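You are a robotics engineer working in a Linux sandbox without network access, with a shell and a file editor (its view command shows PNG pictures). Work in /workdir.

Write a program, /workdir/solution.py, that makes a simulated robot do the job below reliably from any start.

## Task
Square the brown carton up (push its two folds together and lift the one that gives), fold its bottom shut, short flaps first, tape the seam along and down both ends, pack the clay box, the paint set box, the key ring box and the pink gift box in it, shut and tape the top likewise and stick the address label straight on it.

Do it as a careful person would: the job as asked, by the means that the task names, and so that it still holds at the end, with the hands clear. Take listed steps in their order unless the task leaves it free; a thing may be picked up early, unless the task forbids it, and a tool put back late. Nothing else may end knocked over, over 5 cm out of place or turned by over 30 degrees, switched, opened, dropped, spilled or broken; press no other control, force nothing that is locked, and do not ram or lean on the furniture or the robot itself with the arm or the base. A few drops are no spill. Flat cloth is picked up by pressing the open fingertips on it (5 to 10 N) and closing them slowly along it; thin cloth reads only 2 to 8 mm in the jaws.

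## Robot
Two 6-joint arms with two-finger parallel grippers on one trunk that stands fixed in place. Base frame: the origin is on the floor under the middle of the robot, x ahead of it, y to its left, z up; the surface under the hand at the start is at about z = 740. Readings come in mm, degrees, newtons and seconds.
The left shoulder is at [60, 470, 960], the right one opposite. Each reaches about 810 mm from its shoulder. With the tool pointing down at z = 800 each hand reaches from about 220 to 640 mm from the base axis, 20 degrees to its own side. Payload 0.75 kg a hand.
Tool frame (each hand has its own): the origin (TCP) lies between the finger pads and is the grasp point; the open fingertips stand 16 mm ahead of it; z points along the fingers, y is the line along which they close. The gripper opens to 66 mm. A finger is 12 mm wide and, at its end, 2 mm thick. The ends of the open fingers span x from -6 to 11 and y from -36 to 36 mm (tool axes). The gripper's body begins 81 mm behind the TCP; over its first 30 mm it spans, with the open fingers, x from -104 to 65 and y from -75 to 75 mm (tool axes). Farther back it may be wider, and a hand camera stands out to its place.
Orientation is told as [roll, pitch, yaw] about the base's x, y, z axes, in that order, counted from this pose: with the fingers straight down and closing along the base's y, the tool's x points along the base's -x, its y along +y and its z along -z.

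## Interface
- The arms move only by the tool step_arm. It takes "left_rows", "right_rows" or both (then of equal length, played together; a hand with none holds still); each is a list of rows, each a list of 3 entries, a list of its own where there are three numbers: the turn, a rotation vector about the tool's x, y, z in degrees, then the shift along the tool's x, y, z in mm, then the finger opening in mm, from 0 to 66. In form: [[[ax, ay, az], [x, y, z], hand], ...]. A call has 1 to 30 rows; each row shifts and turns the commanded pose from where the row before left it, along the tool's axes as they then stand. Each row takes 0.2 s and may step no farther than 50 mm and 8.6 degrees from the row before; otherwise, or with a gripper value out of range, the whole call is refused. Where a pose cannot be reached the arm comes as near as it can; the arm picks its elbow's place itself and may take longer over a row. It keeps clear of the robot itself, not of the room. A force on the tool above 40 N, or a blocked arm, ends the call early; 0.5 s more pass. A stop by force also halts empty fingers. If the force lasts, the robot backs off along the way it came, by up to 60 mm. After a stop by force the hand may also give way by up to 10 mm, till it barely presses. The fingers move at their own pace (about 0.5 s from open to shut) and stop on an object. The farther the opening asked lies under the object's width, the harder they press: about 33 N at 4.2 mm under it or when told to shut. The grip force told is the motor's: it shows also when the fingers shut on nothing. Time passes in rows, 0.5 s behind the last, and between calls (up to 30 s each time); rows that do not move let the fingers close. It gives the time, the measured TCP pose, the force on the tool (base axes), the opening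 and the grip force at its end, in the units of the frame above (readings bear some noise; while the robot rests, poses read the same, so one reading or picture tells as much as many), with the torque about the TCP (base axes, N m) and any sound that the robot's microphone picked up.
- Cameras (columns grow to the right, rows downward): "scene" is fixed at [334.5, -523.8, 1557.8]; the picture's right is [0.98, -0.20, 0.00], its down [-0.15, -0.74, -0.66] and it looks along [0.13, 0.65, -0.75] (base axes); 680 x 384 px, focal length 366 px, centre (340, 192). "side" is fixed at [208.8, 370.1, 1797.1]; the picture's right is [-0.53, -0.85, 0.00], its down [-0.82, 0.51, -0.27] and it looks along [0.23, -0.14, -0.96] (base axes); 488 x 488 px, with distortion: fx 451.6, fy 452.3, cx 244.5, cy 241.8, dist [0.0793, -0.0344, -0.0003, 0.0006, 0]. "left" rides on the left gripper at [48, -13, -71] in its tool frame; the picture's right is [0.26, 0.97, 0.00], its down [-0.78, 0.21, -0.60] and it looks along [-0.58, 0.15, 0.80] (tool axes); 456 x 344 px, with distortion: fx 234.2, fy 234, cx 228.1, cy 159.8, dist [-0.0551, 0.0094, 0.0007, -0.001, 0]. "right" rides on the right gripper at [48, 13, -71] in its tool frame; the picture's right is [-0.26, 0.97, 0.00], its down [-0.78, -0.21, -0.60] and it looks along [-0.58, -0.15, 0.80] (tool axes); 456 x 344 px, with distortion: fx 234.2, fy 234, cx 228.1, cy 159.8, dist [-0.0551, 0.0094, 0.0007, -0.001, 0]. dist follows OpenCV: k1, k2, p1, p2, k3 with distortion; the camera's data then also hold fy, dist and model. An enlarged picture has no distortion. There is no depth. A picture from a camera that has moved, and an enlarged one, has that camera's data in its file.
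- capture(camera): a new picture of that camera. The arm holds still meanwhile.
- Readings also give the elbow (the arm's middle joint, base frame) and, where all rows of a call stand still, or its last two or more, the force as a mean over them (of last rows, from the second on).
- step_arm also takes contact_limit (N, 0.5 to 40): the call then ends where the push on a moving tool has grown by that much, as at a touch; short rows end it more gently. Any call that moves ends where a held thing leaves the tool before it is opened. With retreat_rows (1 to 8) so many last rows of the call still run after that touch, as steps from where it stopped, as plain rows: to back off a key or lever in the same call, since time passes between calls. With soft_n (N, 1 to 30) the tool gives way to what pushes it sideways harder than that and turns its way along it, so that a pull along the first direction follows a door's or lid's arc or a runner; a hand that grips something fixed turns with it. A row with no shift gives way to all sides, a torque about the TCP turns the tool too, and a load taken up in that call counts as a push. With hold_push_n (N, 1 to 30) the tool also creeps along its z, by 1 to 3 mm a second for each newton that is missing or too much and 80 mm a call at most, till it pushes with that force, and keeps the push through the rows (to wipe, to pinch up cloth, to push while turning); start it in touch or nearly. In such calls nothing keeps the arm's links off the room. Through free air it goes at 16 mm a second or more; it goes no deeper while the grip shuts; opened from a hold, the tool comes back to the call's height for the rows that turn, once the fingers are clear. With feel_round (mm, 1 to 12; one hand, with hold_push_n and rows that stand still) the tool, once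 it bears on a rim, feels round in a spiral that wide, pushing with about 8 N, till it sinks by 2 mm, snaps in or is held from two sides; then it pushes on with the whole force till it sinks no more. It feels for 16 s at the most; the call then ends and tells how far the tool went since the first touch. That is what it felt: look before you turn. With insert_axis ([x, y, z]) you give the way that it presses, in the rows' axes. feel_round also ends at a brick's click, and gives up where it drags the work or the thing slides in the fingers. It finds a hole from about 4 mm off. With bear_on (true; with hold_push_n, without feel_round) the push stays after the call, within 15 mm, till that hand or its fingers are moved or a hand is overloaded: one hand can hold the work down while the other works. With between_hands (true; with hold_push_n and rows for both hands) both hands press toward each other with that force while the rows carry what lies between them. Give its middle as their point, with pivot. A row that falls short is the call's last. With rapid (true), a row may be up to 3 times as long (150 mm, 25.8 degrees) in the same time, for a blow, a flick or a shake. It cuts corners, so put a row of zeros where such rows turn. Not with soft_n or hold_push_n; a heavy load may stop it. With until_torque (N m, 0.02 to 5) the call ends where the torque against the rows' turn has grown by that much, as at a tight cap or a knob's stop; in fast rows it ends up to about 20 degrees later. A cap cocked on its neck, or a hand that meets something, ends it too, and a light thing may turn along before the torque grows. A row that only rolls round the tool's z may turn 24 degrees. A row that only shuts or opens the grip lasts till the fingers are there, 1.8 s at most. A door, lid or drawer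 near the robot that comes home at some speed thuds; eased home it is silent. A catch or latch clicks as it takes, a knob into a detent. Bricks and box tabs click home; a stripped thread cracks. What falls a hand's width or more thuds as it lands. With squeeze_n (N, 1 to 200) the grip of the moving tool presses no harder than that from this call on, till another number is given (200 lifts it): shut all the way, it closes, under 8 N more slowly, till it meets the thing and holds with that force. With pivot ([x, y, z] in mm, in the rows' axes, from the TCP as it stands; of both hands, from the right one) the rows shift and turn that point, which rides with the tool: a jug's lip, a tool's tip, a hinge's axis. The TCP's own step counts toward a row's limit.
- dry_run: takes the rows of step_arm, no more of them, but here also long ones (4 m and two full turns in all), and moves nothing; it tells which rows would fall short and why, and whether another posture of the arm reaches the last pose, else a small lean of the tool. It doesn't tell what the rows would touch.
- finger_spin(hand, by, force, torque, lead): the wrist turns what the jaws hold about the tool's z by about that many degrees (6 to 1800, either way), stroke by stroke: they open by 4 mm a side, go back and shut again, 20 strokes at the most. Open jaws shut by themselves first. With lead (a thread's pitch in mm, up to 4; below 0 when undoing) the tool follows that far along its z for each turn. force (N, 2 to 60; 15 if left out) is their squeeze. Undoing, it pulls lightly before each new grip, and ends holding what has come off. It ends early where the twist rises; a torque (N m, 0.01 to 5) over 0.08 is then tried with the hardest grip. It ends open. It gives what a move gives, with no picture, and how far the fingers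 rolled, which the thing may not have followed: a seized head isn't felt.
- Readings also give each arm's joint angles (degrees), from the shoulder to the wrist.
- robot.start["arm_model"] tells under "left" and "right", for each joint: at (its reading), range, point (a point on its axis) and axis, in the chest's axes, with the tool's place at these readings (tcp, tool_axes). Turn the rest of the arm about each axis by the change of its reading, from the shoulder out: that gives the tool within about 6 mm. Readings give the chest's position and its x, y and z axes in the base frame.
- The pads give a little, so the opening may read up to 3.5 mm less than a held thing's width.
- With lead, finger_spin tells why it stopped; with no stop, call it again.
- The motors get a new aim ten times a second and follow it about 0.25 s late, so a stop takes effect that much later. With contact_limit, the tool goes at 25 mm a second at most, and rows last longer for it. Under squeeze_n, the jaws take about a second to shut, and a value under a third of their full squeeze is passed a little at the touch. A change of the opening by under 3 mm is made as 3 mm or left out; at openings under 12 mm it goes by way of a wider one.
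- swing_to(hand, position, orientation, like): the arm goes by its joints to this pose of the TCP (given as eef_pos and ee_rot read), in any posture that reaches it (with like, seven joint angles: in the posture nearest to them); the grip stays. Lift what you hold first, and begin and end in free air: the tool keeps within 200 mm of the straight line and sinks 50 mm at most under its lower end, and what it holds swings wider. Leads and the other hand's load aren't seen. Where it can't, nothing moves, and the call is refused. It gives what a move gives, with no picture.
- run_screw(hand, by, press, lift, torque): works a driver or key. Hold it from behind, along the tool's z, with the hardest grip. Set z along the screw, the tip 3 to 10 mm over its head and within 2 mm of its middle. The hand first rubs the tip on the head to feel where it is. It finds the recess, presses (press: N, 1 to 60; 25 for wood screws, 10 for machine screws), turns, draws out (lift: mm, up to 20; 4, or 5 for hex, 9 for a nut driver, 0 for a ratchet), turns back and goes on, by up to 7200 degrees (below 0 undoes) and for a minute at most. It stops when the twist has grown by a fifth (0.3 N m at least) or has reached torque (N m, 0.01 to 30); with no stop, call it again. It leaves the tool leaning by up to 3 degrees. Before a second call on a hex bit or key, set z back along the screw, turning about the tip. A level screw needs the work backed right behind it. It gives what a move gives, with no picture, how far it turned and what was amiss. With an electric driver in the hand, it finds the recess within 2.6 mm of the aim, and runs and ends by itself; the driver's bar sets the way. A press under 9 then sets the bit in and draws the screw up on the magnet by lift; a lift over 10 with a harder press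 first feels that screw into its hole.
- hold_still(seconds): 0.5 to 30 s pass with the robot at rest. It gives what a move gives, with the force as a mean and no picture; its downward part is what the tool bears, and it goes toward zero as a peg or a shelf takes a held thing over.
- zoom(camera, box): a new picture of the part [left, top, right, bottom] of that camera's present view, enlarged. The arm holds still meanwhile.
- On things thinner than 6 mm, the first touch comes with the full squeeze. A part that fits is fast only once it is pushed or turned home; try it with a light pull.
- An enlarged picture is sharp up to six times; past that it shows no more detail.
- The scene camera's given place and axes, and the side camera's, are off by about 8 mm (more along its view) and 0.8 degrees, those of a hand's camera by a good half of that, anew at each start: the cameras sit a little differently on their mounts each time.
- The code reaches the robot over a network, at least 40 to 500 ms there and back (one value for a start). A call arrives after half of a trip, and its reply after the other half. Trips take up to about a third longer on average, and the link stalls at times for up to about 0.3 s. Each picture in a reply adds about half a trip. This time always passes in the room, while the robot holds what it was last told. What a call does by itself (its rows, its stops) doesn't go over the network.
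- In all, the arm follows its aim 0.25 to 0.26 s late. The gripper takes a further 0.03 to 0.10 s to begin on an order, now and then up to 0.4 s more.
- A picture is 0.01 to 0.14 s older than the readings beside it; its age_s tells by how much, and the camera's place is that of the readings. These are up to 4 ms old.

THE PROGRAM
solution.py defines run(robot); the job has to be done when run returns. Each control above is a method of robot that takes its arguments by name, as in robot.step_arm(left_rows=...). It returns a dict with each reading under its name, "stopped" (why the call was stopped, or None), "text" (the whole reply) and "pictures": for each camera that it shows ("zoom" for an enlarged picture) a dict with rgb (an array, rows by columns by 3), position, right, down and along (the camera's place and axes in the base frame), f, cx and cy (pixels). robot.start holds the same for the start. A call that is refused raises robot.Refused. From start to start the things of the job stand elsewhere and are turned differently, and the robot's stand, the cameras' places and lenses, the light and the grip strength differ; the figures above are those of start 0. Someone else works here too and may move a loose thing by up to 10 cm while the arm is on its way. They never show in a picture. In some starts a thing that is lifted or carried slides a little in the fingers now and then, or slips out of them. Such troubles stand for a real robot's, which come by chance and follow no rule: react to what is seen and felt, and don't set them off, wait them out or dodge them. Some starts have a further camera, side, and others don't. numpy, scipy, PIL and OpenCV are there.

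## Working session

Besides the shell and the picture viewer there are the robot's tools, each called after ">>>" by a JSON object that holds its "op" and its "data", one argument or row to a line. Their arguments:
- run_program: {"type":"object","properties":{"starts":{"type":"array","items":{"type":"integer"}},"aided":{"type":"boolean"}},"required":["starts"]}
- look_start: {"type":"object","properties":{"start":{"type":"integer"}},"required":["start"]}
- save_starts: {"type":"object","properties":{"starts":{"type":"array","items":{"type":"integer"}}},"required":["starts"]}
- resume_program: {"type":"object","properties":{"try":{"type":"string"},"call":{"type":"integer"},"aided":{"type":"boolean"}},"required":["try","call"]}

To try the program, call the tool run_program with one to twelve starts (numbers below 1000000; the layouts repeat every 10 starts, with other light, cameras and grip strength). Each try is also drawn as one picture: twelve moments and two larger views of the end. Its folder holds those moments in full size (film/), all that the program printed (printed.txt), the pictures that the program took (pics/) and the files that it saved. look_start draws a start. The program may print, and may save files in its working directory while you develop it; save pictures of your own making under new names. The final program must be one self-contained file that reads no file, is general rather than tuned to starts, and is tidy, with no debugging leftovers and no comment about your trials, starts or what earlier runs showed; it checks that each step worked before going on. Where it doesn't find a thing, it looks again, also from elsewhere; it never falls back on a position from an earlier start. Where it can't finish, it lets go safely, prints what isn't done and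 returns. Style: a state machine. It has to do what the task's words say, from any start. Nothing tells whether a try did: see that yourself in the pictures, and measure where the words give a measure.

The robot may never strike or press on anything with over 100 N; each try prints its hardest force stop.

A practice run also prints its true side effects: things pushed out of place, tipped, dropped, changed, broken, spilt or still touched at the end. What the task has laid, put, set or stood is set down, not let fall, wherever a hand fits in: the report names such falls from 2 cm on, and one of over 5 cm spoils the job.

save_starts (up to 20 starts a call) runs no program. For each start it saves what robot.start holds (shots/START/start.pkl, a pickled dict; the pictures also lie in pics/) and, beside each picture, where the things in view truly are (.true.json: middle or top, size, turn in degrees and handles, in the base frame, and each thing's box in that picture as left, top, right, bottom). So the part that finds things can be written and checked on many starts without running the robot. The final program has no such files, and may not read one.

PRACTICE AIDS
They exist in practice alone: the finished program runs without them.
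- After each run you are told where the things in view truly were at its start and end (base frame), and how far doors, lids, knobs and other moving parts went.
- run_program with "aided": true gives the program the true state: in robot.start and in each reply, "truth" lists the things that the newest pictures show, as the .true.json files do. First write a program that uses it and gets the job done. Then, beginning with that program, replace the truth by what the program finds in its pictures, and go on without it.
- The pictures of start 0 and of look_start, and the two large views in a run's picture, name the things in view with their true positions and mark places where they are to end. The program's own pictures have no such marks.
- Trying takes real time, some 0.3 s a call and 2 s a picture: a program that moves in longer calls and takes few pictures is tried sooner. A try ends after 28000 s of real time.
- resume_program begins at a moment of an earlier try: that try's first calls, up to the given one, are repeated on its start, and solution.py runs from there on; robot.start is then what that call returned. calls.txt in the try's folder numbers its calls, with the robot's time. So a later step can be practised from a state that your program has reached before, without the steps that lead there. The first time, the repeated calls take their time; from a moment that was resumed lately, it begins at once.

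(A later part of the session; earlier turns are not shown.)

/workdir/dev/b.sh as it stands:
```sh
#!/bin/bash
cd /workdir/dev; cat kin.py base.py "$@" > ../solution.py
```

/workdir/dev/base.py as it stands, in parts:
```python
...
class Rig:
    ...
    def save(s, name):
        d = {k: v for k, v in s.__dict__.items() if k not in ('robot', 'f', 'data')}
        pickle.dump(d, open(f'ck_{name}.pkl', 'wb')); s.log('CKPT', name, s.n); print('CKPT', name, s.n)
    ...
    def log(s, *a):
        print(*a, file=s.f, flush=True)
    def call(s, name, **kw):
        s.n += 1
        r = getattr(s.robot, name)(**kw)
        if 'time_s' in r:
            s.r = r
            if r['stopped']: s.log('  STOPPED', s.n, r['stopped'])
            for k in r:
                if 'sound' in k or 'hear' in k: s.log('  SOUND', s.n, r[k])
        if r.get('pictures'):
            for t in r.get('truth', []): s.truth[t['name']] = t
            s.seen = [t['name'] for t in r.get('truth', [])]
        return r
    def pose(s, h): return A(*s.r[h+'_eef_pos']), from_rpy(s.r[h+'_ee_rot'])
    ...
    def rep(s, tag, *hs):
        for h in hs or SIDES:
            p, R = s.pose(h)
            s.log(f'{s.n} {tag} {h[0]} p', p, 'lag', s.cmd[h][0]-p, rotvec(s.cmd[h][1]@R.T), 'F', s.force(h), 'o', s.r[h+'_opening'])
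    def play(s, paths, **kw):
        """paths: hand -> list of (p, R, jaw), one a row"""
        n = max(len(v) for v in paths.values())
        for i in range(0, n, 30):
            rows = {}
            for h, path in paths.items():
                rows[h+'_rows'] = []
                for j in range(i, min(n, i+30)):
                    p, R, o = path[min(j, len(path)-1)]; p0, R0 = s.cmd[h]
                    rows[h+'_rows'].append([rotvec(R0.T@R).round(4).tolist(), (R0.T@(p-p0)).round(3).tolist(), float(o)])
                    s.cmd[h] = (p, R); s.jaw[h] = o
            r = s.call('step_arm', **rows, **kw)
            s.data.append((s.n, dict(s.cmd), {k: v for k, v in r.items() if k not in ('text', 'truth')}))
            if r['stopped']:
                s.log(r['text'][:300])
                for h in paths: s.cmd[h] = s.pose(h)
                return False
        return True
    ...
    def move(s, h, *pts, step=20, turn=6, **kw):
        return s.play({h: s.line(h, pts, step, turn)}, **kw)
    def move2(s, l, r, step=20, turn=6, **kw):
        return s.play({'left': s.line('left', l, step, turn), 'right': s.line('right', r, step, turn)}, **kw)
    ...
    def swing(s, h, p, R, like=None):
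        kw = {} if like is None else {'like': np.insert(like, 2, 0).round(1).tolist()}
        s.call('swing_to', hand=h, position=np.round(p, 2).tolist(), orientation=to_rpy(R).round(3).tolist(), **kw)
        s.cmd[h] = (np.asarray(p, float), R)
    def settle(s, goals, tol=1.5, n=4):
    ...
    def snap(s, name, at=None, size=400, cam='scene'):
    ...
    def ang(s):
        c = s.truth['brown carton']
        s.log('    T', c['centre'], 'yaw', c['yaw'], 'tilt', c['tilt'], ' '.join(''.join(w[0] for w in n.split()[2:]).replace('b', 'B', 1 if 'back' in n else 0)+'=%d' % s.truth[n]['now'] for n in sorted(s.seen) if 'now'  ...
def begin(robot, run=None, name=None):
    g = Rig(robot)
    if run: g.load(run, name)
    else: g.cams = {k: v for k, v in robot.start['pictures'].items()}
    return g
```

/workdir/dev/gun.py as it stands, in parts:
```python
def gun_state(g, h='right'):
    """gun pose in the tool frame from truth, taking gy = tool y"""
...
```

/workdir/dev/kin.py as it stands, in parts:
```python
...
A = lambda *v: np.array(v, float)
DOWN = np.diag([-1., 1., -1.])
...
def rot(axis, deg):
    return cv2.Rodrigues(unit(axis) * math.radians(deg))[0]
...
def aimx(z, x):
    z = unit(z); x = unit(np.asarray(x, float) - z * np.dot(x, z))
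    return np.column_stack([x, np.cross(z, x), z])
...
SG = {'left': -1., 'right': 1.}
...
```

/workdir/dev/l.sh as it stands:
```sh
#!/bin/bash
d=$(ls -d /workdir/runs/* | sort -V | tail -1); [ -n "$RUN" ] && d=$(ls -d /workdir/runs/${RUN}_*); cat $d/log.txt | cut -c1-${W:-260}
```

>>> {"op": "run_program", "data": {
  "starts": [1],
  "aided": true
}}

```text
start 1: the program ran to its end; ended at 45 s after 27 calls; force stops 0; side effects: ca gun is still touched; picture: runs/008_start1/film.png
truly, at the start (base frame, mm): brown carton middle [430.0, 100.0, 742.0], turned -90.0 degrees; clay box middle [463.0, 557.0, 765.0], turned -4.0 degrees; brown carton inside top [385.0, 100.0, 818.0], turned -90.0 degrees; paint set box middle [453.0, 478.0, 763.0], turned -11.0 degrees; key ring box middle [443.0, 399.0, 761.0], turned -1.0 degrees; pink gift box middle [433.0, 319.0, 767.0], turned -14.0 degrees; address label middle [469.0, -250.0, 815.0], turned -90.0 degrees; red tape gun middle [455.0, -405.0, 769.0], turned 0.0 degrees; order ware board middle [443.0, 439.0, 744.0], turned -7.0 degrees; orange t-shirt middle [694.0, -658.0, 772.0], its own corners (two of the hem, then the upper outer ends) [[690.0, -579.0, 741.0], [698.0, -651.0, 741.0], [596.0, -707.0, 741.0], [771.0, -603.0, 741.0]], the middle of its top edge [672.0, -742.0, 745.0], 21% lying open; label feeder middle [495.0, -250.0, 777.0], turned -90.0 degrees; door lever middle [89.0, 671.0, 1021.0], turned to -0.0 degrees (shut 0.0, open 40.0); carton leaflet middle [755.0, 350.0, 873.0], turned -90.0 degrees; brown carton left wall middle [430.0, 135.0, 748.0], turned to 2.0 degrees (shut 90.0, open 0.0); brown carton left bottom flap middle [345.0, 135.0, 748.0], turned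 to 0.0 degrees (shut 90.0, open 0.0); brown carton left top flap middle [515.0, 135.0, 748.0], turned to 0.0 degrees (shut 90.0, open 0.0)
truly, at the end (base frame, mm): brown carton middle [430.0, 100.0, 742.0], turned -90.0 degrees; clay box middle [463.0, 557.0, 765.0], turned -4.0 degrees; brown carton inside top [385.0, 100.0, 818.0], turned -90.0 degrees; paint set box middle [453.0, 478.0, 763.0], turned -11.0 degrees; key ring box middle [443.0, 399.0, 761.0], turned -1.0 degrees; pink gift box middle [433.0, 319.0, 767.0], turned -14.0 degrees; address label middle [469.0, -250.0, 815.0], turned -90.0 degrees; red tape gun middle [452.0, -400.0, 941.0], turned 171.0 degrees; order ware board middle [443.0, 439.0, 744.0], turned -7.0 degrees; label feeder middle [495.0, -250.0, 777.0], turned -90.0 degrees; door lever middle [89.0, 671.0, 1021.0], turned to -0.0 degrees (shut 0.0, open 40.0); carton leaflet middle [755.0, 350.0, 873.0], turned -90.0 degrees; brown carton left wall middle [430.0, 135.0, 748.0], turned to 2.0 degrees (shut 90.0, open 0.0); brown carton left bottom flap middle [345.0, 135.0, 748.0], turned to 0.0 degrees (shut 90.0, open 0.0); brown carton left top flap middle [515.0, 135.0, 748.0], turned to 0.0 degrees (shut 90.0, open 0.0); brown carton front bottom flap middle [341.0, 100.0, 742.0], turned to 0.0 degrees (shut 90.0, open 0.0)
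truly, parts that move: door lever turns from 0 (shut) to 40 (open) degrees: -0 at the start, -0 to -0 on the way, -0 at the end; brown carton left wall turns from 90 (shut) to 0 (open) degrees: 2 at the start, 2 to 2 on the way, 2 at the end; brown carton left bottom flap turns from 90 (shut) to 0 (open) degrees: 0 at the start, 0 to 0 on the way, 0 at the end; brown carton left top flap turns from 90 (shut) to 0 (open) degrees: 0 at the start, 0 to 0 on the way, 0 at the end; brown carton back bottom flap turns from 90 (shut) to 0 (open) degrees: 0 at the start, 0 to 0 on the way, 0 at the end; brown carton back wall turns from 90 (shut) to 0 (open) degrees: 178 at the start, 178 to 178 on the way, 178 at the end; brown carton back top flap turns from 90 (shut) to 0 (open) degrees: 0 at the start, 0 to 0 on the way, 0 at the end; brown carton front bottom flap turns from 90 (shut) to 0 (open) degrees: 0 at the start, 0 to 0 on the way, 0 at the end
CKPT up 9
```

```bash
cd /workdir/dev; ./l.sh | grep -v '^left_'; python3 mos.py 5 272 's0*'
```

```text
2 at r p [ 341.4 -421.8  764.4] lag [ 0.1 -0.2 -0.4] [ 0.1 -0.3  0.1] F [1.3 0.5 3.8] o 66.1
19.4 21.8
    gun beta -0.3 inplane 0.8 tcp in gun [-254.7   33.4   -6.3] open 21.8 torque [0.01, 0.23, -0.03] truth [454.0, -405.0, 769.0] [361.0, -423.0, 769.0] 0
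    gun beta 46.1 inplane 2.8 tcp in gun [-262.    27.4   -5.6] open 21.8 torque [-0.09, -0.08, -0.05] truth [536.0, -399.0, 868.0] [473.0, -420.0, 936.0] 47
    gun beta 85.2 inplane 2.3 tcp in gun [-267.2   27.9  -11.8] open 21.8 torque [-0.06, -0.16, -0.03] truth [473.0, -401.0, 949.0] [469.0, -421.0, 1042.0] 87
CKPT up 9
10 tilt [0. 1. 0.] 25 r p [ 455.6 -420.8 1081.8] lag [-0.3 -1.2  8.2] [ 0.3  1.3 -0. ] F [-14.4  -1.1 -11.3] o 21.8
    gun beta 84.6 inplane 2.2 tcp in gun [-267.6   29.1  -12.5] open 21.8 torque [-0.16, -0.42, 0.01] truth [428.0, -400.0, 958.0] [457.0, -420.0, 1046.0] 108
12 tilt [0. 1. 0.] 0 r p [ 456.8 -422.3 1073.3] lag [-1.5  0.3 16.7] [ 0.3 -0.5  0.2] F [13.7  1.7  0.6] o 21.8
    gun beta 85.2 inplane 1.6 tcp in gun [-271.    28.5  -12.5] open 21.8 torque [-0.05, 0.35, 0.03] truth [479.0, -401.0, 945.0] [472.0, -420.0, 1038.0] 85
14 tilt [0. 1. 0.] -20 r p [ 455.2 -422.  1072.8] lag [ 0.1  0.  17.2] [ 0.6 -0.4 -0.3] F [12.2  1.5  0.3] o 21.8
    gun beta 100.9 inplane 1.8 tcp in gun [-271.8   29.4  -14.3] open 21.8 torque [-0.13, 0.4, 0.01] truth [489.0, -402.0, 946.0] [475.0, -421.0, 1038.0] 81
16 tilt [0. 1. 0.] 0 r p [ 452.7 -422.  1080.1] lag [2.6 0.  9.9] [0.4 0.9 0. ] F [-9.4 -1.  -9.6] o 21.8
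    gun beta 101.4 inplane 1.0 tcp in gun [-271.9   29.6  -15.3] open 21.8 torque [-0.16, -0.3, -0.04] truth [444.0, -402.0, 949.0] [461.0, -420.0, 1041.0] 100
18 tilt [1. 0. 0.] 45 r p [ 455.1 -425.5 1082.3] lag [0.2 3.5 7.7] [1.4 1.7 0. ] F [-0.8  0.4 -0.6] o 23.2
    gun beta 99.6 inplane -5.7 tcp in gun [-269.    45.   -15.8] open 23.2 torque [-0.68, -0.2, -0.19] truth [452.0, -333.0, 993.0] [466.0, -403.0, 1056.0] 95
20 tilt [1. 0. 0.] 70 r p [ 454.4 -424.9 1080.3] lag [0.9 2.9 9.7] [1.7 1.4 0.1] F [ 0.5  0.3 -1.2] o 23.2
    gun beta 99.0 inplane -6.3 tcp in gun [-267.2   44.5  -16.2] open 23.2 torque [-0.88, -0.04, -0.19] truth [452.0, -305.0, 1039.0] [466.0, -395.0, 1068.0] 91
22 tilt [1. 0. 0.] 0 r p [ 454.1 -422.9 1073.3] lag [ 1.2  0.9 16.7] [ 0.1  0.  -0.1] F [-3.6 -0.9 -9.1] o 22.7
    gun beta 97.9 inplane -2.9 tcp in gun [-272.1   38.4  -14.1] open 22.7 torque [0.09, -0.32, 0.02] truth [450.0, -411.0, 942.0] [463.0, -423.0, 1035.0] 98
24 tilt [1. 0. 0.] -40 r p [ 455.1 -418.9 1082.9] lag [ 0.2 -3.1  7.1] [-0.9  1.7 -0.4] F [-0.6 -0.1 -0.8] o 21.8
    gun beta 98.6 inplane 2.1 tcp in gun [-275.7   26.3  -13. ] open 21.8 torque [0.53, -0.17, 0.19] truth [452.0, -485.0, 963.0] [463.0, -443.0, 1047.0] 96
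26 tilt [1. 0. 0.] 0 r p [ 456.8 -422.  1072.8] lag [-1.5  0.  17.2] [ 0.8 -0.3  0.2] F [14.   2.7 -0.1] o 21.8
    gun beta 98.4 inplane 2.6 tcp in gun [-272.2   26.7  -15.1] open 21.8 torque [-0.25, 0.19, -0.03] truth [452.0, -400.0, 941.0] [466.0, -420.0, 1033.0] 98
/workdir/runs/008_start1 13 (615, 1360, 3)
```

View /workdir/pics/m.png

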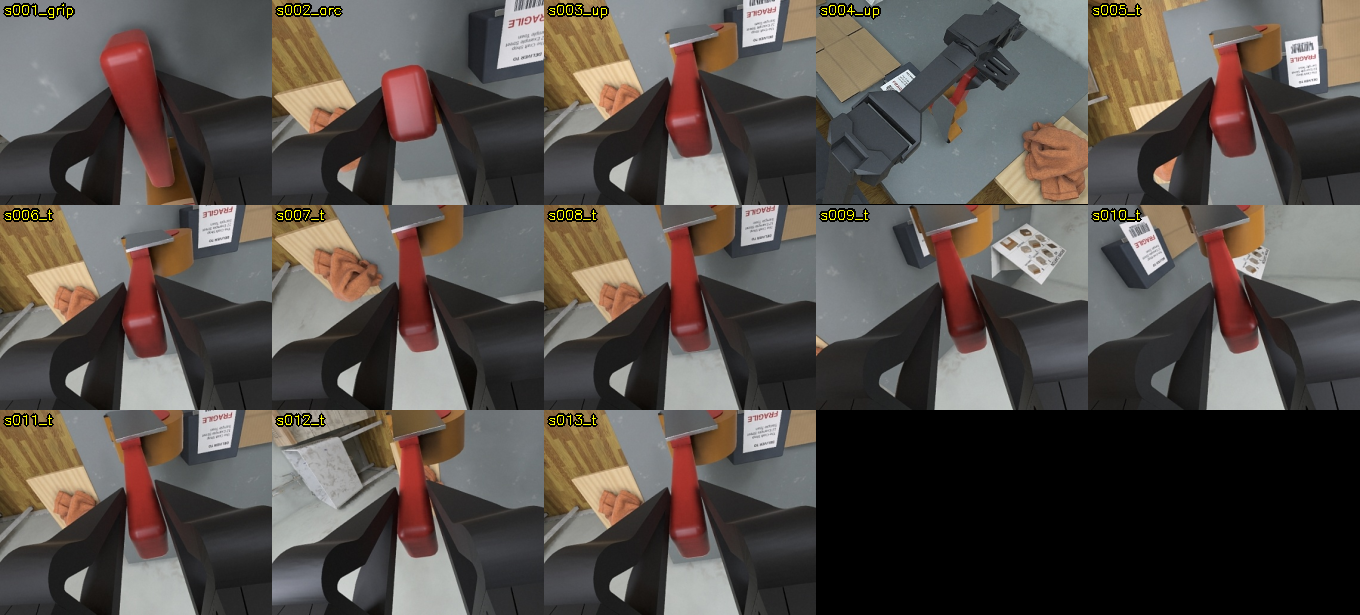

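```bash
cd /workdir/dev
cat > t4.py <<'EOF'
def run(robot):
    g = begin(robot, '008', 'up'); h = 'right'
    g.snap('t', cam='right'); Ot, Gt = gun_state(g)
    def at(roller, phi):
        R = rot(X, phi)@rot(Y, 3)@DOWN
        return A(*roller)-R@Ot, R
    def st(tag):
        g.rep(tag, h); g.snap(tag, A(430, 20, 780), 330); g.log('   tq', g.r['right_wrist_torque']); gun_state(g)
        t = g.truth['red tape gun']; p, R = g.pose(h); g.log('   roller', p+R@Ot, [n for n in g.seen if 'tape' in n], g.truth['brown carton']['centre'])
    g.move(h, at((430, -100, 880), 20), at((430, 90, 810), 35), step=15, turn=3); st('above')
    g.move(h, at((430, 90, 765), 35), step=5); st('touch')
    g.move(h, at((430, 90, 755), 35), step=3); st('press')
    for y in (70, 40, 0):
        g.move(h, at((430, y, 755), 35), step=4); st('roll')
    g.move(h, at((430, -30, 830), 35), step=4); st('lift')
    g.move(h, at((430, -60, 880), 35), step=4); st('lift')
    g.log(g.seen)
EOF
./b.sh gun.py t4.py
```

```text
(no output)
```

>>> {"op": "resume_program", "data": {
  "try": "runs/008_start1",
  "call": 9,
  "aided": true
}}

```text
start 1: the program ran to its end; ended at 43 s after 17 calls; force stops 0; side effects: ca gun is still touched; picture: runs/009_start1/film.png
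truly, at the start (base frame, mm): brown carton middle [430.0, 100.0, 742.0], turned -90.0 degrees; clay box middle [463.0, 557.0, 765.0], turned -4.0 degrees; brown carton inside top [385.0, 100.0, 818.0], turned -90.0 degrees; paint set box middle [453.0, 478.0, 763.0], turned -11.0 degrees; key ring box middle [443.0, 399.0, 761.0], turned -1.0 degrees; pink gift box middle [433.0, 319.0, 767.0], turned -14.0 degrees; address label middle [469.0, -250.0, 815.0], turned -90.0 degrees; red tape gun middle [455.0, -405.0, 769.0], turned 0.0 degrees; order ware board middle [443.0, 439.0, 744.0], turned -7.0 degrees; orange t-shirt middle [694.0, -658.0, 772.0], its own corners (two of the hem, then the upper outer ends) [[690.0, -579.0, 741.0], [698.0, -651.0, 741.0], [596.0, -707.0, 741.0], [771.0, -603.0, 741.0]], the middle of its top edge [672.0, -742.0, 745.0], 21% lying open; label feeder middle [495.0, -250.0, 777.0], turned -90.0 degrees; door lever middle [89.0, 671.0, 1021.0], turned to -0.0 degrees (shut 0.0, open 40.0); carton leaflet middle [755.0, 350.0, 873.0], turned -90.0 degrees; brown carton left wall middle [430.0, 135.0, 748.0], turned to 2.0 degrees (shut 90.0, open 0.0); brown carton left bottom flap middle [345.0, 135.0, 748.0], turned to 0.0 degrees (shut 90.0, open 0.0); brown carton left top flap middle [515.0, 135.0, 748.0], turned to 0.0 degrees (shut 90.0, open 0.0)
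truly, at the end (base frame, mm): brown carton middle [430.0, 100.0, 742.0], turned -90.0 degrees; clay box middle [463.0, 557.0, 765.0], turned -4.0 degrees; brown carton inside top [385.0, 100.0, 818.0], turned -90.0 degrees; paint set box middle [453.0, 478.0, 763.0], turned -11.0 degrees; key ring box middle [443.0, 399.0, 761.0], turned -1.0 degrees; pink gift box middle [433.0, 319.0, 767.0], turned -14.0 degrees; address label middle [469.0, -250.0, 815.0], turned -90.0 degrees; red tape gun middle [422.0, -99.0, 989.0], turned 93.0 degrees; order ware board middle [443.0, 439.0, 744.0], turned -7.0 degrees; label feeder middle [495.0, -250.0, 777.0], turned -90.0 degrees; brown carton back wall middle [430.0, -50.0, 751.0], turned to 178.0 degrees (shut 90.0, open 0.0); brown carton right bottom flap middle [345.0, -85.0, 744.0], turned to -0.0 degrees (shut 90.0, open 0.0); brown carton back bottom flap middle [341.0, -50.0, 751.0], turned to 0.0 degrees (shut 90.0, open 0.0); brown carton back top flap middle [519.0, -50.0, 751.0], turned to 0.0 degrees (shut 90.0, open 0.0); door lever middle [89.0, 671.0, 1021.0], turned to -0.0 degrees (shut 0.0, open 40.0); carton leaflet middle [755.0, 350.0, 873.0], turned -90.0 degrees
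truly, parts that move: door lever turns from 0 (shut) to 40 (open) degrees: -0 at the start, -0 to -0 on the way, -0 at the end; brown carton left wall turns from 90 (shut) to 0 (open) degrees: 2 at the start, 2 to 2 on the way, 2 at the end; brown carton left bottom flap turns from 90 (shut) to 0 (open) degrees: 0 at the start, 0 to 0 on the way, 0 at the end; brown carton left top flap turns from 90 (shut) to 0 (open) degrees: 0 at the start, 0 to 0 on the way, 0 at the end; brown carton back bottom flap turns from 90 (shut) to 0 (open) degrees: 0 at the start, 0 to 0 on the way, 0 at the end; brown carton back wall turns from 90 (shut) to 0 (open) degrees: 178 at the start, 178 to 178 on the way, 178 at the end; brown carton back top flap turns from 90 (shut) to 0 (open) degrees: 0 at the start, 0 to 0 on the way, 0 at the end; brown carton front bottom flap turns from 90 (shut) to 0 (open) degrees: 0 at the start, 0 to 0 on the way, 0 at the end
```

```bash
cd /workdir/dev; ./l.sh | grep -v '^left_'; python3 mos.py 3 450 's0*'
```

```text
    gun beta 85.2 inplane 2.3 tcp in gun [-267.2   27.9  -11.8] open 21.8 torque [-0.06, -0.16, -0.03] truth [473.0, -401.0, 949.0] [469.0, -421.0, 1042.0] 87
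11 above r p [ 409.2  -42.7 1031.6] lag [ 0.4  2.6 12.8] [ 2.2 -0.9  0.3] F [-2.4 -1.4 -1.8] o 21.8
   tq [-0.72, 0.14, 0.14]
    gun beta 90.3 inplane 1.0 tcp in gun [-273.2   29.1  -14.4] open 21.8 torque [-0.72, 0.14, 0.14] truth [415.0, 47.0, 932.0] [421.0, -19.0, 1000.0] 92
   roller [426.6  78.4 792.1] ['red tape gun'] [430.0, 100.0, 742.0]
13 touch r p [408.5 -39.1 997.6] lag [ 1.1 -1.   1.8] [ 0.2 -0.3 -0.3] F [1.4 1.4 6. ] o 21.8
   tq [0.14, 0.11, 0.14]
    gun beta 88.4 inplane 3.4 tcp in gun [-272.    24.3  -13.7] open 21.8 torque [0.14, 0.11, 0.14] truth [418.0, 57.0, 905.0] [421.0, -14.0, 968.0] 90
   roller [426.9  90.1 762.5] ['red tape gun'] [430.0, 100.0, 742.0]
15 press r p [408.8 -39.3 990.7] lag [ 0.8 -0.8 -1.3] [-0.1 -0.2 -0.2] F [1.1 0.7 6.3] o 22.4
   tq [0.28, 0.19, 0.19]
    gun beta 88.6 inplane 5.7 tcp in gun [-270.    19.6  -13.4] open 22.4 torque [0.28, 0.19, 0.19] truth [418.0, 60.0, 903.0] [421.0, -14.0, 963.0] 90
   roller [427.8  91.1 756.3] ['red tape gun'] [430.0, 100.0, 742.0]
17 roll r p [407.4 -55.6 979.9] lag [ 2.2 -4.5  9.5] [ 0.4 -1.1 -0.5] F [9.9 9.  3.5] o 23.5
   tq [0.73, 0.07, 0.1]
    gun beta 87.8 inplane 9.6 tcp in gun [-266.5   11.2  -13.8] open 23.5 torque [0.73, 0.07, 0.1] truth [417.0, 48.0, 899.0] [420.0, -29.0, 954.0] 90
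   roller [422.1  73.1 744.3] ['red tape gun'] [430.0, 100.0, 742.0]
19 roll r p [406.2 -85.8 980.3] lag [ 3.4 -4.3  9.1] [ 0.3 -1.1 -0.5] F [9.5 8.8 3.5] o 23.5
   tq [0.73, 0.11, 0.12]
    gun beta 87.8 inplane 10.3 tcp in gun [-266.8   10.1  -14.1] open 23.5 torque [0.73, 0.11, 0.12] truth [416.0, 19.0, 900.0] [419.0, -59.0, 954.0] 90
   roller [420.9  43.3 744.9] ['red tape gun'] [430.0, 100.0, 742.0]
21 roll r p [ 409.3 -125.7  980.4] lag [ 0.3 -4.4  9. ] [ 0.1 -1.  -0.1] F [8.1 6.8 2.5] o 23.5
   tq [0.88, -0.21, -0.13]
    gun beta 88.2 inplane 9.6 tcp in gun [-266.9   10.6  -14.9] open 23.5 torque [0.88, -0.21, -0.13] truth [420.0, -21.0, 900.0] [423.0, -99.0, 955.0] 90
   roller [425.3   4.1 745.5] ['red tape gun'] [430.0, 100.0, 742.0]
23 lift r p [ 409.2 -160.3 1036.7] lag [ 0.4  0.2 27.7] [ 2.3 -3.  -0.1] F [  3.6   2.2 -10.2] o 21.8
   tq [-0.22, -0.14, -0.14]
    gun beta 86.6 inplane 0.3 tcp in gun [-272.6   29.7  -14.1] open 21.8 torque [-0.22, -0.14, -0.14] truth [419.0, -72.0, 937.0] [422.0, -137.0, 1006.0] 91
   roller [417.  -39.8 796.5] ['red tape gun'] [430.0, 100.0, 742.0]
25 lift r p [ 412.6 -188.  1088.1] lag [-3.  -2.1 26.3] [ 2.1 -3.  -0. ] F [  2.1   1.7 -10.2] o 21.8
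   tq [-0.23, -0.17, -0.14]
    gun beta 86.7 inplane 0.6 tcp in gun [-272.6   29.2  -13.8] open 21.8 torque [-0.23, -0.17, -0.14] truth [422.0, -99.0, 989.0] [425.0, -164.0, 1057.0] 91
   roller [420.6 -66.7 848.3] ['red tape gun'] [430.0, 100.0, 742.0]
['brown carton', 'clay box', 'brown carton inside', 'paint set box', 'key ring box', 'pink gift box', 'address label', 'red tape gun', 'order ware board', 'label feeder', 'brown carton right wall', 'brown carton back wall', 'brown carton back bottom flap', 'br
/workdir/runs/009_start1 9 (1013, 1350, 3)
```

View /workdir/pics/m.png

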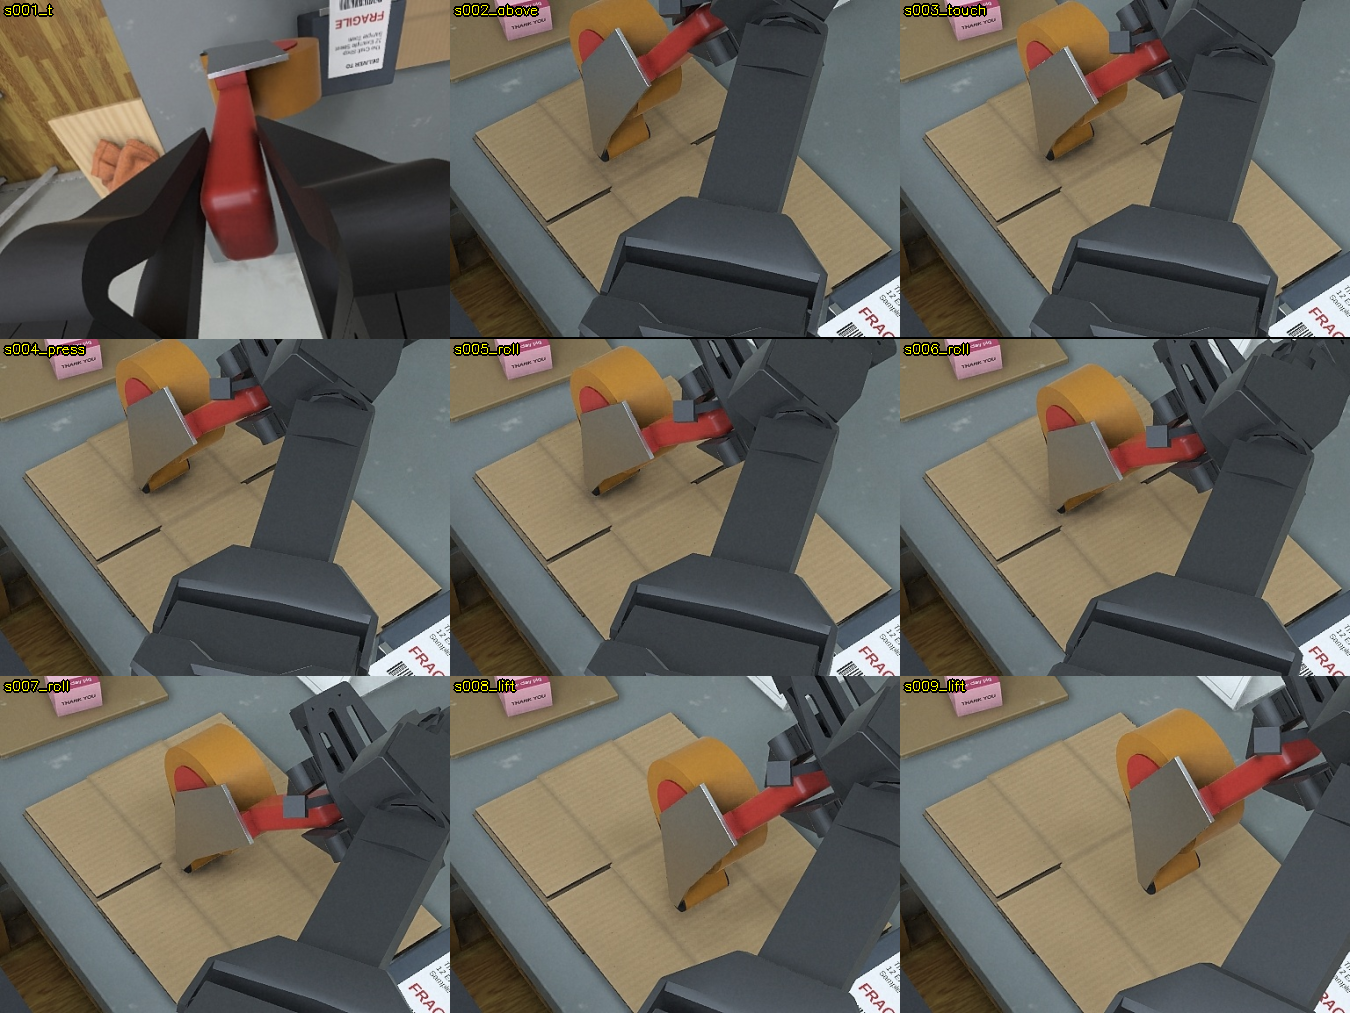

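```bash
cd /workdir/dev; cat > t4.py <<'EOF'
def run(robot):
    g = begin(robot, '008', 'up'); h = 'right'
    g.snap('t', cam='right'); Ot, Gt = gun_state(g)
    flip=0
    def at(roller, phi):
        R = rot(X, phi)@rot(Z,flip)@rot(Y, 1)@DOWN
        return A(*roller)-R@Ot, R
    def st(tag):
        g.rep(tag, h); g.snap(tag, A(430, -40, 780), 260);  gun_state(g)
        t = g.truth['red tape gun']; p, R = g.pose(h); g.log('   roller', p+R@Ot, [n for n in g.seen if 'tape' in n], g.truth['brown carton']['centre'])
    g.move(h, at((430, -200, 880), 10), at((430, -30, 810), 10), step=15, turn=3)
    g.move(h, at((430, -30, 750), 10), step=3); st('press')
    g.move(h, at((430, -80, 750), 10), step=3); st('roll')
    g.move(h, at((430, -80, 830), 10), step=4); st('lift')
    g.move(h, at((430, -150, 900), 0), step=10)
    for flip in (45, 90, 135, 180):
        g.move(h, at((430, -150, 900), 0), step=10, turn=5)
    g.move(h, at((430, -20, 850), 30), step=10, turn=3)
    g.snap('t', cam='right'); Ot, Gt = gun_state(g)
    g.move(h, at((430, -20, 800), 36), step=10, turn=3);
    g.move(h, at((430, -20, 757), 36), step=3); st('press')
    g.move(h, at((430, 10, 757), 36), step=3); st('roll')
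    g.move(h, at((430, 50, 757), 30), step=3); st('roll')
    g.move(h, at((430, 50, 830), 36), step=3); st('lift')
EOF
./b.sh gun.py t4.py
```

```text
(no output)
```

>>> {"op": "resume_program", "data": {
  "try": "runs/008_start1",
  "call": 9,
  "aided": true
}}

```text
start 1: the program ran to its end; ended at 67 s after 24 calls; force stops 0; side effects: ca gun is still touched; picture: runs/010_start1/film.png
truly, at the start (base frame, mm): brown carton middle [430.0, 100.0, 742.0], turned -90.0 degrees; clay box middle [463.0, 557.0, 765.0], turned -4.0 degrees; brown carton inside top [385.0, 100.0, 818.0], turned -90.0 degrees; paint set box middle [453.0, 478.0, 763.0], turned -11.0 degrees; key ring box middle [443.0, 399.0, 761.0], turned -1.0 degrees; pink gift box middle [433.0, 319.0, 767.0], turned -14.0 degrees; address label middle [469.0, -250.0, 815.0], turned -90.0 degrees; red tape gun middle [455.0, -405.0, 769.0], turned 0.0 degrees; order ware board middle [443.0, 439.0, 744.0], turned -7.0 degrees; orange t-shirt middle [694.0, -658.0, 772.0], its own corners (two of the hem, then the upper outer ends) [[690.0, -579.0, 741.0], [698.0, -651.0, 741.0], [596.0, -707.0, 741.0], [771.0, -603.0, 741.0]], the middle of its top edge [672.0, -742.0, 745.0], 21% lying open; label feeder middle [495.0, -250.0, 777.0], turned -90.0 degrees; door lever middle [89.0, 671.0, 1021.0], turned to -0.0 degrees (shut 0.0, open 40.0); carton leaflet middle [755.0, 350.0, 873.0], turned -90.0 degrees; brown carton left wall middle [430.0, 135.0, 748.0], turned to 2.0 degrees (shut 90.0, open 0.0); brown carton left bottom flap middle [345.0, 135.0, 748.0], turned to 0.0 degrees (shut 90.0, open 0.0); brown carton left top flap middle [515.0, 135.0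, 748.0], turned to 0.0 degrees (shut 90.0, open 0.0)
truly, at the end (base frame, mm): brown carton middle [430.0, 100.0, 742.0], turned -90.0 degrees; clay box middle [463.0, 557.0, 765.0], turned -4.0 degrees; brown carton inside top [385.0, 100.0, 818.0], turned -90.0 degrees; paint set box middle [453.0, 478.0, 763.0], turned -11.0 degrees; key ring box middle [443.0, 399.0, 761.0], turned -1.0 degrees; pink gift box middle [433.0, 319.0, 767.0], turned -14.0 degrees; address label middle [469.0, -250.0, 815.0], turned -90.0 degrees; red tape gun middle [424.0, -44.0, 899.0], turned 87.0 degrees; brown carton back wall middle [430.0, -50.0, 751.0], turned to 178.0 degrees (shut 90.0, open 0.0); brown carton back top flap middle [519.0, -50.0, 751.0], turned to 0.0 degrees (shut 90.0, open 0.0); brown carton right top flap middle [515.0, -85.0, 744.0], turned to 0.0 degrees (shut 90.0, open 0.0); brown carton back bottom flap middle [341.0, -50.0, 751.0], turned to 0.0 degrees (shut 90.0, open 0.0); label feeder middle [495.0, -250.0, 777.0], turned -90.0 degrees; order ware board middle [443.0, 439.0, 744.0], turned -7.0 degrees; brown carton front top flap middle [519.0, 100.0, 742.0], turned to 0.0 degrees (shut 90.0, open 0.0); brown carton front bottom flap middle [341.0, 100.0, 742.0], turned to 0.0 degrees (shut 90.0, open 0.0)
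truly, parts that move: door lever turns from 0 (shut) to 40 (open) degrees: -0 at the start, -0 to -0 on the way, -0 at the end; brown carton left wall turns from 90 (shut) to 0 (open) degrees: 2 at the start, 2 to 2 on the way, 2 at the end; brown carton left bottom flap turns from 90 (shut) to 0 (open) degrees: 0 at the start, 0 to 0 on the way, 0 at the end; brown carton left top flap turns from 90 (shut) to 0 (open) degrees: 0 at the start, 0 to 0 on the way, 0 at the end; brown carton front bottom flap turns from 90 (shut) to 0 (open) degrees: 0 at the start, 0 to 0 on the way, 0 at the end; brown carton back wall turns from 90 (shut) to 0 (open) degrees: 178 at the start, 178 to 178 on the way, 178 at the end; brown carton back bottom flap turns from 90 (shut) to 0 (open) degrees: 0 at the start, 0 to 0 on the way, 0 at the end; brown carton right wall turns from 90 (shut) to 0 (open) degrees: 2 at the start, 2 to 2 on the way, 2 at the end
```

```bash
cd /workdir/dev; ./l.sh | grep -v '^left_'; python3 mos.py 3 450 's0*'
```

```text
    gun beta 85.2 inplane 2.3 tcp in gun [-267.2   27.9  -11.8] open 21.8 torque [-0.06, -0.16, -0.03] truth [473.0, -401.0, 949.0] [469.0, -421.0, 1042.0] 87
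12 press r p [ 398.8  -47.3 1031.6] lag [  1.5  -1.4 -15. ] [-1.6  1.1  0.1] F [ 5.1  6.5 23.5] o 22.4
    gun beta 90.7 inplane -1.7 tcp in gun [-267.8   34.3  -11.5] open 22.4 torque [-0.44, 0.24, 0.0] truth [409.0, -6.0, 911.0] [410.0, -39.0, 1001.0] 90
   roller [433.6 -21.2 766.3] ['red tape gun'] [430.0, 100.0, 745.0]
14 roll r p [ 401.2  -94.6 1023.5] lag [-0.9 -4.1 -6.9] [-1.2  0.6  0.1] F [ 6.9  5.7 16.7] o 23.0
    gun beta 90.9 inplane 9.4 tcp in gun [-260.3   13.3  -11.4] open 23.0 torque [0.36, 0.11, 0.01] truth [410.0, -35.0, 914.0] [412.0, -84.0, 996.0] 90
   roller [433.7 -70.4 757.7] ['red tape gun'] [430.0, 100.0, 746.0]
16 lift r p [ 400.8  -99.5 1082.7] lag [-0.5  0.8 13.9] [ 1.4 -1.   0. ] F [-13.7 -12.2 -12.7] o 21.8
    gun beta 89.3 inplane 2.1 tcp in gun [-264.9   27.2  -10.9] open 21.8 torque [-0.03, -0.2, -0.03] truth [409.0, -58.0, 964.0] [411.0, -92.0, 1053.0] 90
   roller [425.8 -87.4 815.3] ['red tape gun'] [430.0, 100.0, 742.0]
    gun beta 93.8 inplane -1.1 tcp in gun [-266.    37.2  -11.1] open 21.8 torque [-0.48, 0.13, 0.13] truth [451.0, -102.0, 887.0] [447.0, -140.0, 975.0] 92
26 press r p [ 427.4 -172.6  951.7] lag [ -8.5 -33.8  -1.4] [-1.8 -1.5  0.5] F [4.4 1.2 0. ] o 21.8
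    gun beta 93.8 inplane -0.2 tcp in gun [-265.2   34.7   -9.5] open 21.8 torque [0.23, 0.3, 0.15] truth [426.0, -109.0, 844.0] [420.0, -153.0, 928.0] 93
   roller [435.3  19.8 764.2] ['red tape gun'] [430.0, 100.0, 742.0]
28 roll r p [ 424.1 -144.6  952. ] lag [ -5.2 -31.8  -1.7] [-1.6 -1.4  0.2] F [-7.6 -5.4 -0.4] o 21.8
    gun beta 93.8 inplane -0.4 tcp in gun [-265.5   35.   -10.2] open 21.8 torque [0.16, 0.3, 0.12] truth [422.0, -81.0, 844.0] [416.0, -125.0, 928.0] 93
   roller [431.3  47.2 763.8] ['red tape gun'] [430.0, 100.0, 742.0]
30 roll r p [426.8 -85.5 969.5] lag [ -7.9 -29.7  -0.8] [-1.7 -1.3  0.5] F [-9.6 -6.8 -5. ] o 21.8
    gun beta 93.1 inplane -1.4 tcp in gun [-266.3   37.1  -10.5] open 21.8 torque [0.03, -0.11, -0.09] truth [423.0, -31.0, 856.0] [418.0, -68.0, 944.0] 93
   roller [434.4  85.9 762.6] ['red tape gun'] [430.0, 100.0, 742.0]
32 lift r p [ 430.3 -106.1 1007.2] lag [-11.4 -30.3  16.1] [ 0.1 -2.7  0.1] F [ 9.5  8.5 -6.6] o 21.8
    gun beta 93.3 inplane -0.7 tcp in gun [-265.3   37.2  -10.5] open 21.8 torque [-0.32, -0.33, -0.17] truth [424.0, -44.0, 899.0] [421.0, -86.0, 984.0] 92
   roller [432.6  80.1 813.3] ['red tape gun'] [430.0, 100.0, 742.0]
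/workdir/runs/010_start1 9 (1015, 1350, 3)
```

View /workdir/pics/m.png

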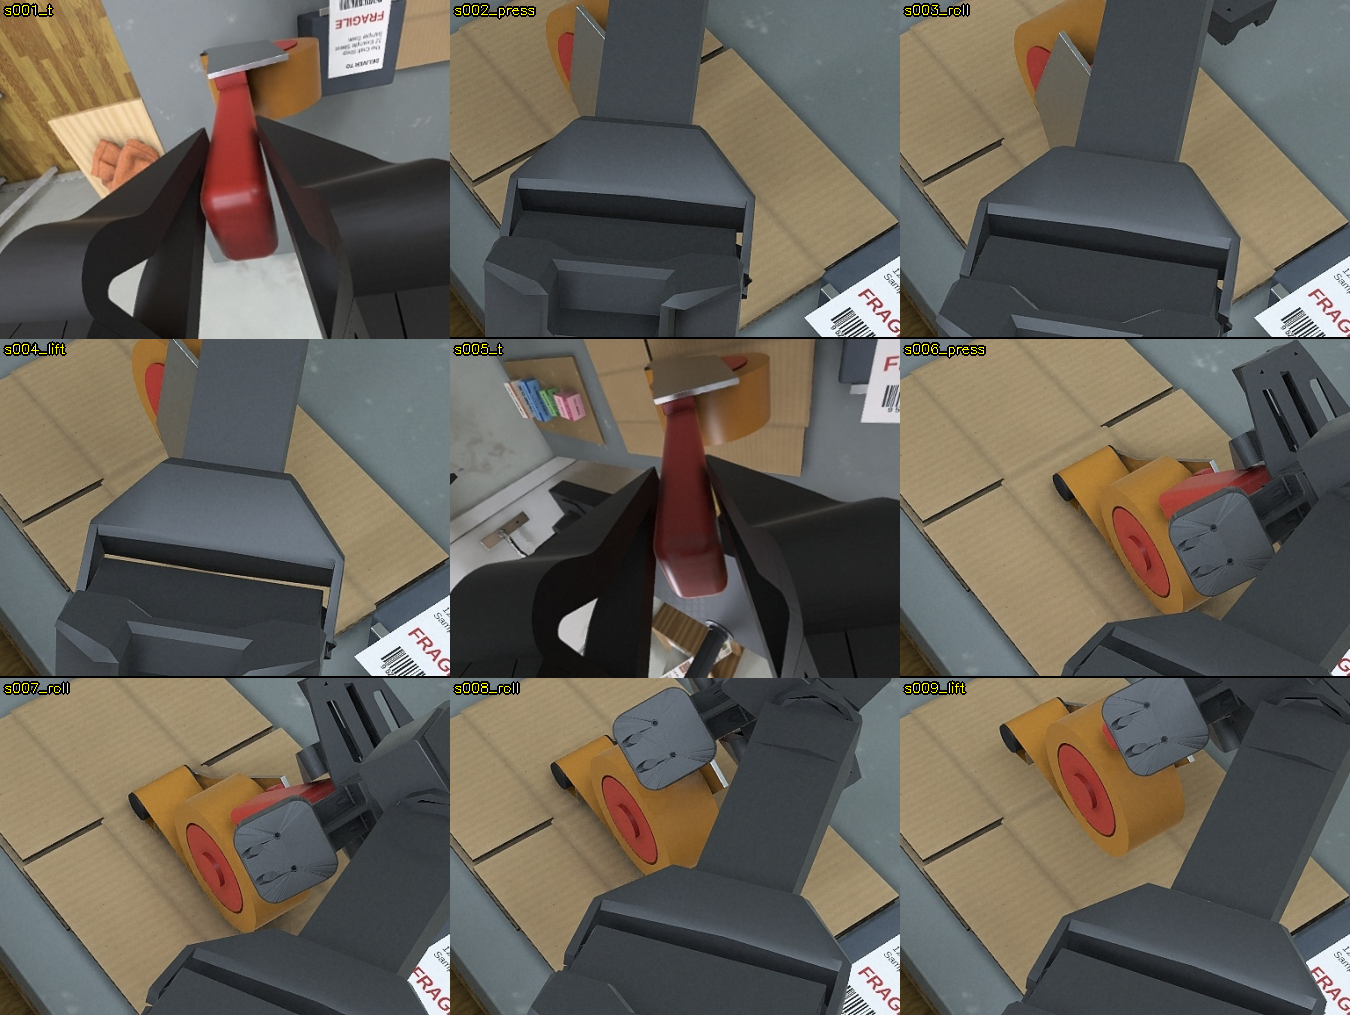

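```bash
cd /workdir/dev
python3 - <<'EOF'
s=open('base.py').read()
s=s.replace("""            for k in r:
                if 'sound' in k or 'hear' in k: s.log('  SOUND', s.n, r[k])
""","""            for ln in r['text'].split('\\n'):
                if not ln.startswith(('left_', 'right_', 'time_s', 'chest', 'right joints', 'left joints')) and ln != r['stopped']: s.log('  NOTE', s.n, ln)
""").replace("                s.log(r['text'][:300])\n","")
open('base.py','w').write(s)
EOF
cat > t5.py <<'EOF'
def lean(side, th):
    s = SG[side]; t = math.radians(th)
    return aimx((0, s*math.sin(t), -math.cos(t)), (0, -s, 0) if th < 80 else -Z)
def tip(p, R, o=66): return (A(*p)-R[:,2]*16, R, o)
def run(robot):
    g = begin(robot)
    x = 430
    def st(tag):
        g.rep(tag); g.snap(tag, A(430, 30, 820), 480); g.ang()
    L = tip((x, 225, 743), lean('left', 5)); Rr = tip((x, -172, 743), lean('right', 0))
    g.swing('left', L[0]+Z*120, L[1]); g.swing('right', Rr[0]+Z*120, Rr[1])
    g.move2([L], [Rr], step=10); g.settle({'left': L[:2], 'right': Rr[:2]}, n=2)
    st('down'); g.snap('l', cam='left'); g.snap('r', cam='right')
    g.save('down')
    def way(a, sq=6):
        r = math.radians(a); sh = -min(a, 60)*1.0
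        thl = 5+min(a, 70)/70*45; thr = min(a, 50)/50*55
        l = tip((x, 210+sh+3, 743), lean('left', thl))
        u = A(0, -math.cos(r), math.sin(r))
        p = A(x, -10+sh, 741)+u*(150-sq-min(a,50)/50*10)+A(0,-6,0)*max(0,1-a/50)
        return l, tip(p, lean('right', thr))
    def go(angles):
        w = [way(a) for a in angles]
        g.play({'left': [x[0] for x in w], 'right': [x[1] for x in w]})
    l, r = way(2); g.move2([l], [r], step=3); st('squeeze')
    go(np.arange(3, 15, 1.)); st('a15')
    go(np.arange(15, 41, 1.5)); st('a40')
    go(np.arange(41, 91, 2.)); st('a90')
    g.save('a90')
    go(np.arange(90, 39, -2.)); st('back40')
    go(np.arange(41, 111, 2.5)); st('a110')
    go(np.arange(110, 49, -2.5)); st('back50')
EOF
./b.sh t5.py
```

```text
(no output)
```

>>> {"op": "run_program", "data": {
  "starts": [9],
  "aided": true
}}

```text
start 9: the program ran to its end; ended at 47 s after 22 calls; force stops 0; side effects: carton left is still touched; picture: runs/011_start9/film.png
truly, at the start (base frame, mm): brown carton middle [430.0, 100.0, 742.0], turned -90.0 degrees; clay box middle [344.0, 476.0, 765.0], turned 67.0 degrees; brown carton inside top [385.0, 100.0, 818.0], turned -90.0 degrees; paint set box middle [415.0, 441.0, 763.0], turned 60.0 degrees; key ring box middle [487.0, 406.0, 761.0], turned 70.0 degrees; pink gift box middle [559.0, 371.0, 767.0], turned 57.0 degrees; address label middle [469.0, -250.0, 815.0], turned -90.0 degrees; brown carton back bottom flap middle [341.0, -50.0, 751.0], turned to 0.0 degrees (shut 90.0, open 0.0); brown carton back wall middle [430.0, -50.0, 751.0], turned to 178.0 degrees (shut 90.0, open 0.0); brown carton front bottom flap middle [341.0, 100.0, 742.0], turned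 to 0.0 degrees (shut 90.0, open 0.0); brown carton left bottom flap middle [345.0, 135.0, 748.0], turned to 0.0 degrees (shut 90.0, open 0.0); order ware board middle [449.0, 419.0, 744.0], turned 64.0 degrees; brown carton left wall middle [430.0, 135.0, 748.0], turned to 2.0 degrees (shut 90.0, open 0.0); door lever middle [89.0, 671.0, 1021.0], turned to -0.0 degrees (shut 0.0, open 40.0); brown carton back top flap middle [519.0, -50.0, 751.0], turned to 0.0 degrees (shut 90.0, open 0.0); brown carton front top flap middle [519.0, 100.0, 742.0], turned to 0.0 degrees (shut 90.0, open 0.0)
truly, at the end (base frame, mm): brown carton middle [415.0, 60.0, 742.0], turned -86.0 degrees; clay box middle [344.0, 476.0, 765.0], turned 67.0 degrees; brown carton inside top [371.0, 57.0, 818.0], turned -86.0 degrees; paint set box middle [415.0, 441.0, 763.0], turned 60.0 degrees; key ring box middle [487.0, 406.0, 761.0], turned 70.0 degrees; pink gift box middle [559.0, 371.0, 767.0], turned 57.0 degrees; address label middle [470.0, -257.0, 815.0], turned -87.0 degrees; brown carton left wall middle [413.0, 95.0, 748.0], turned to 2.0 degrees (shut 90.0, open 0.0); brown carton left top flap middle [497.0, 102.0, 748.0], turned to 0.0 degrees (shut 90.0, open 0.0); brown carton front top flap middle [504.0, 67.0, 742.0], turned to 0.0 degrees (shut 90.0, open 0.0); brown carton left bottom flap middle [328.0, 89.0, 748.0], turned to 0.0 degrees (shut 90.0, open 0.0); brown carton back wall middle [427.0, -89.0, 751.0], turned to 178.0 degrees (shut 90.0, open 0.0); brown carton front bottom flap middle [327.0, 53.0, 742.0], turned to 0.0 degrees (shut 90.0, open 0.0); brown carton back top flap middle [515.0, -83.0, 751.0], turned to 0.0 degrees (shut 90.0, open 0.0);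 brown carton back bottom flap middle [338.0, -96.0, 751.0], turned to 0.0 degrees (shut 90.0, open 0.0); label feeder middle [496.0, -256.0, 777.0], turned -87.0 degrees
truly, parts that move: brown carton back bottom flap turns from 90 (shut) to 0 (open) degrees: 0 at the start, 0 to 0 on the way, 0 at the end; brown carton back wall turns from 90 (shut) to 0 (open) degrees: 178 at the start, 177.8 to 178 on the way, 178 at the end; brown carton front bottom flap turns from 90 (shut) to 0 (open) degrees: 0 at the start, 0 to 0 on the way, 0 at the end; brown carton left bottom flap turns from 90 (shut) to 0 (open) degrees: 0 at the start, 0 to 0 on the way, 0 at the end; brown carton left wall turns from 90 (shut) to 0 (open) degrees: 2 at the start, 2 to 2.1 on the way, 2 at the end; door lever turns from 0 (shut) to 40 (open) degrees: -0 at the start, -0 to -0 on the way, -0 at the end; brown carton back top flap turns from 90 (shut) to 0 (open) degrees: 0 at the start, 0 to 0 on the way, 0 at the end; brown carton front top flap turns from 90 (shut) to 0 (open) degrees: 0 at the start, 0 to 0 on the way, 0 at the end
CKPT down 8
CKPT a90 16
```

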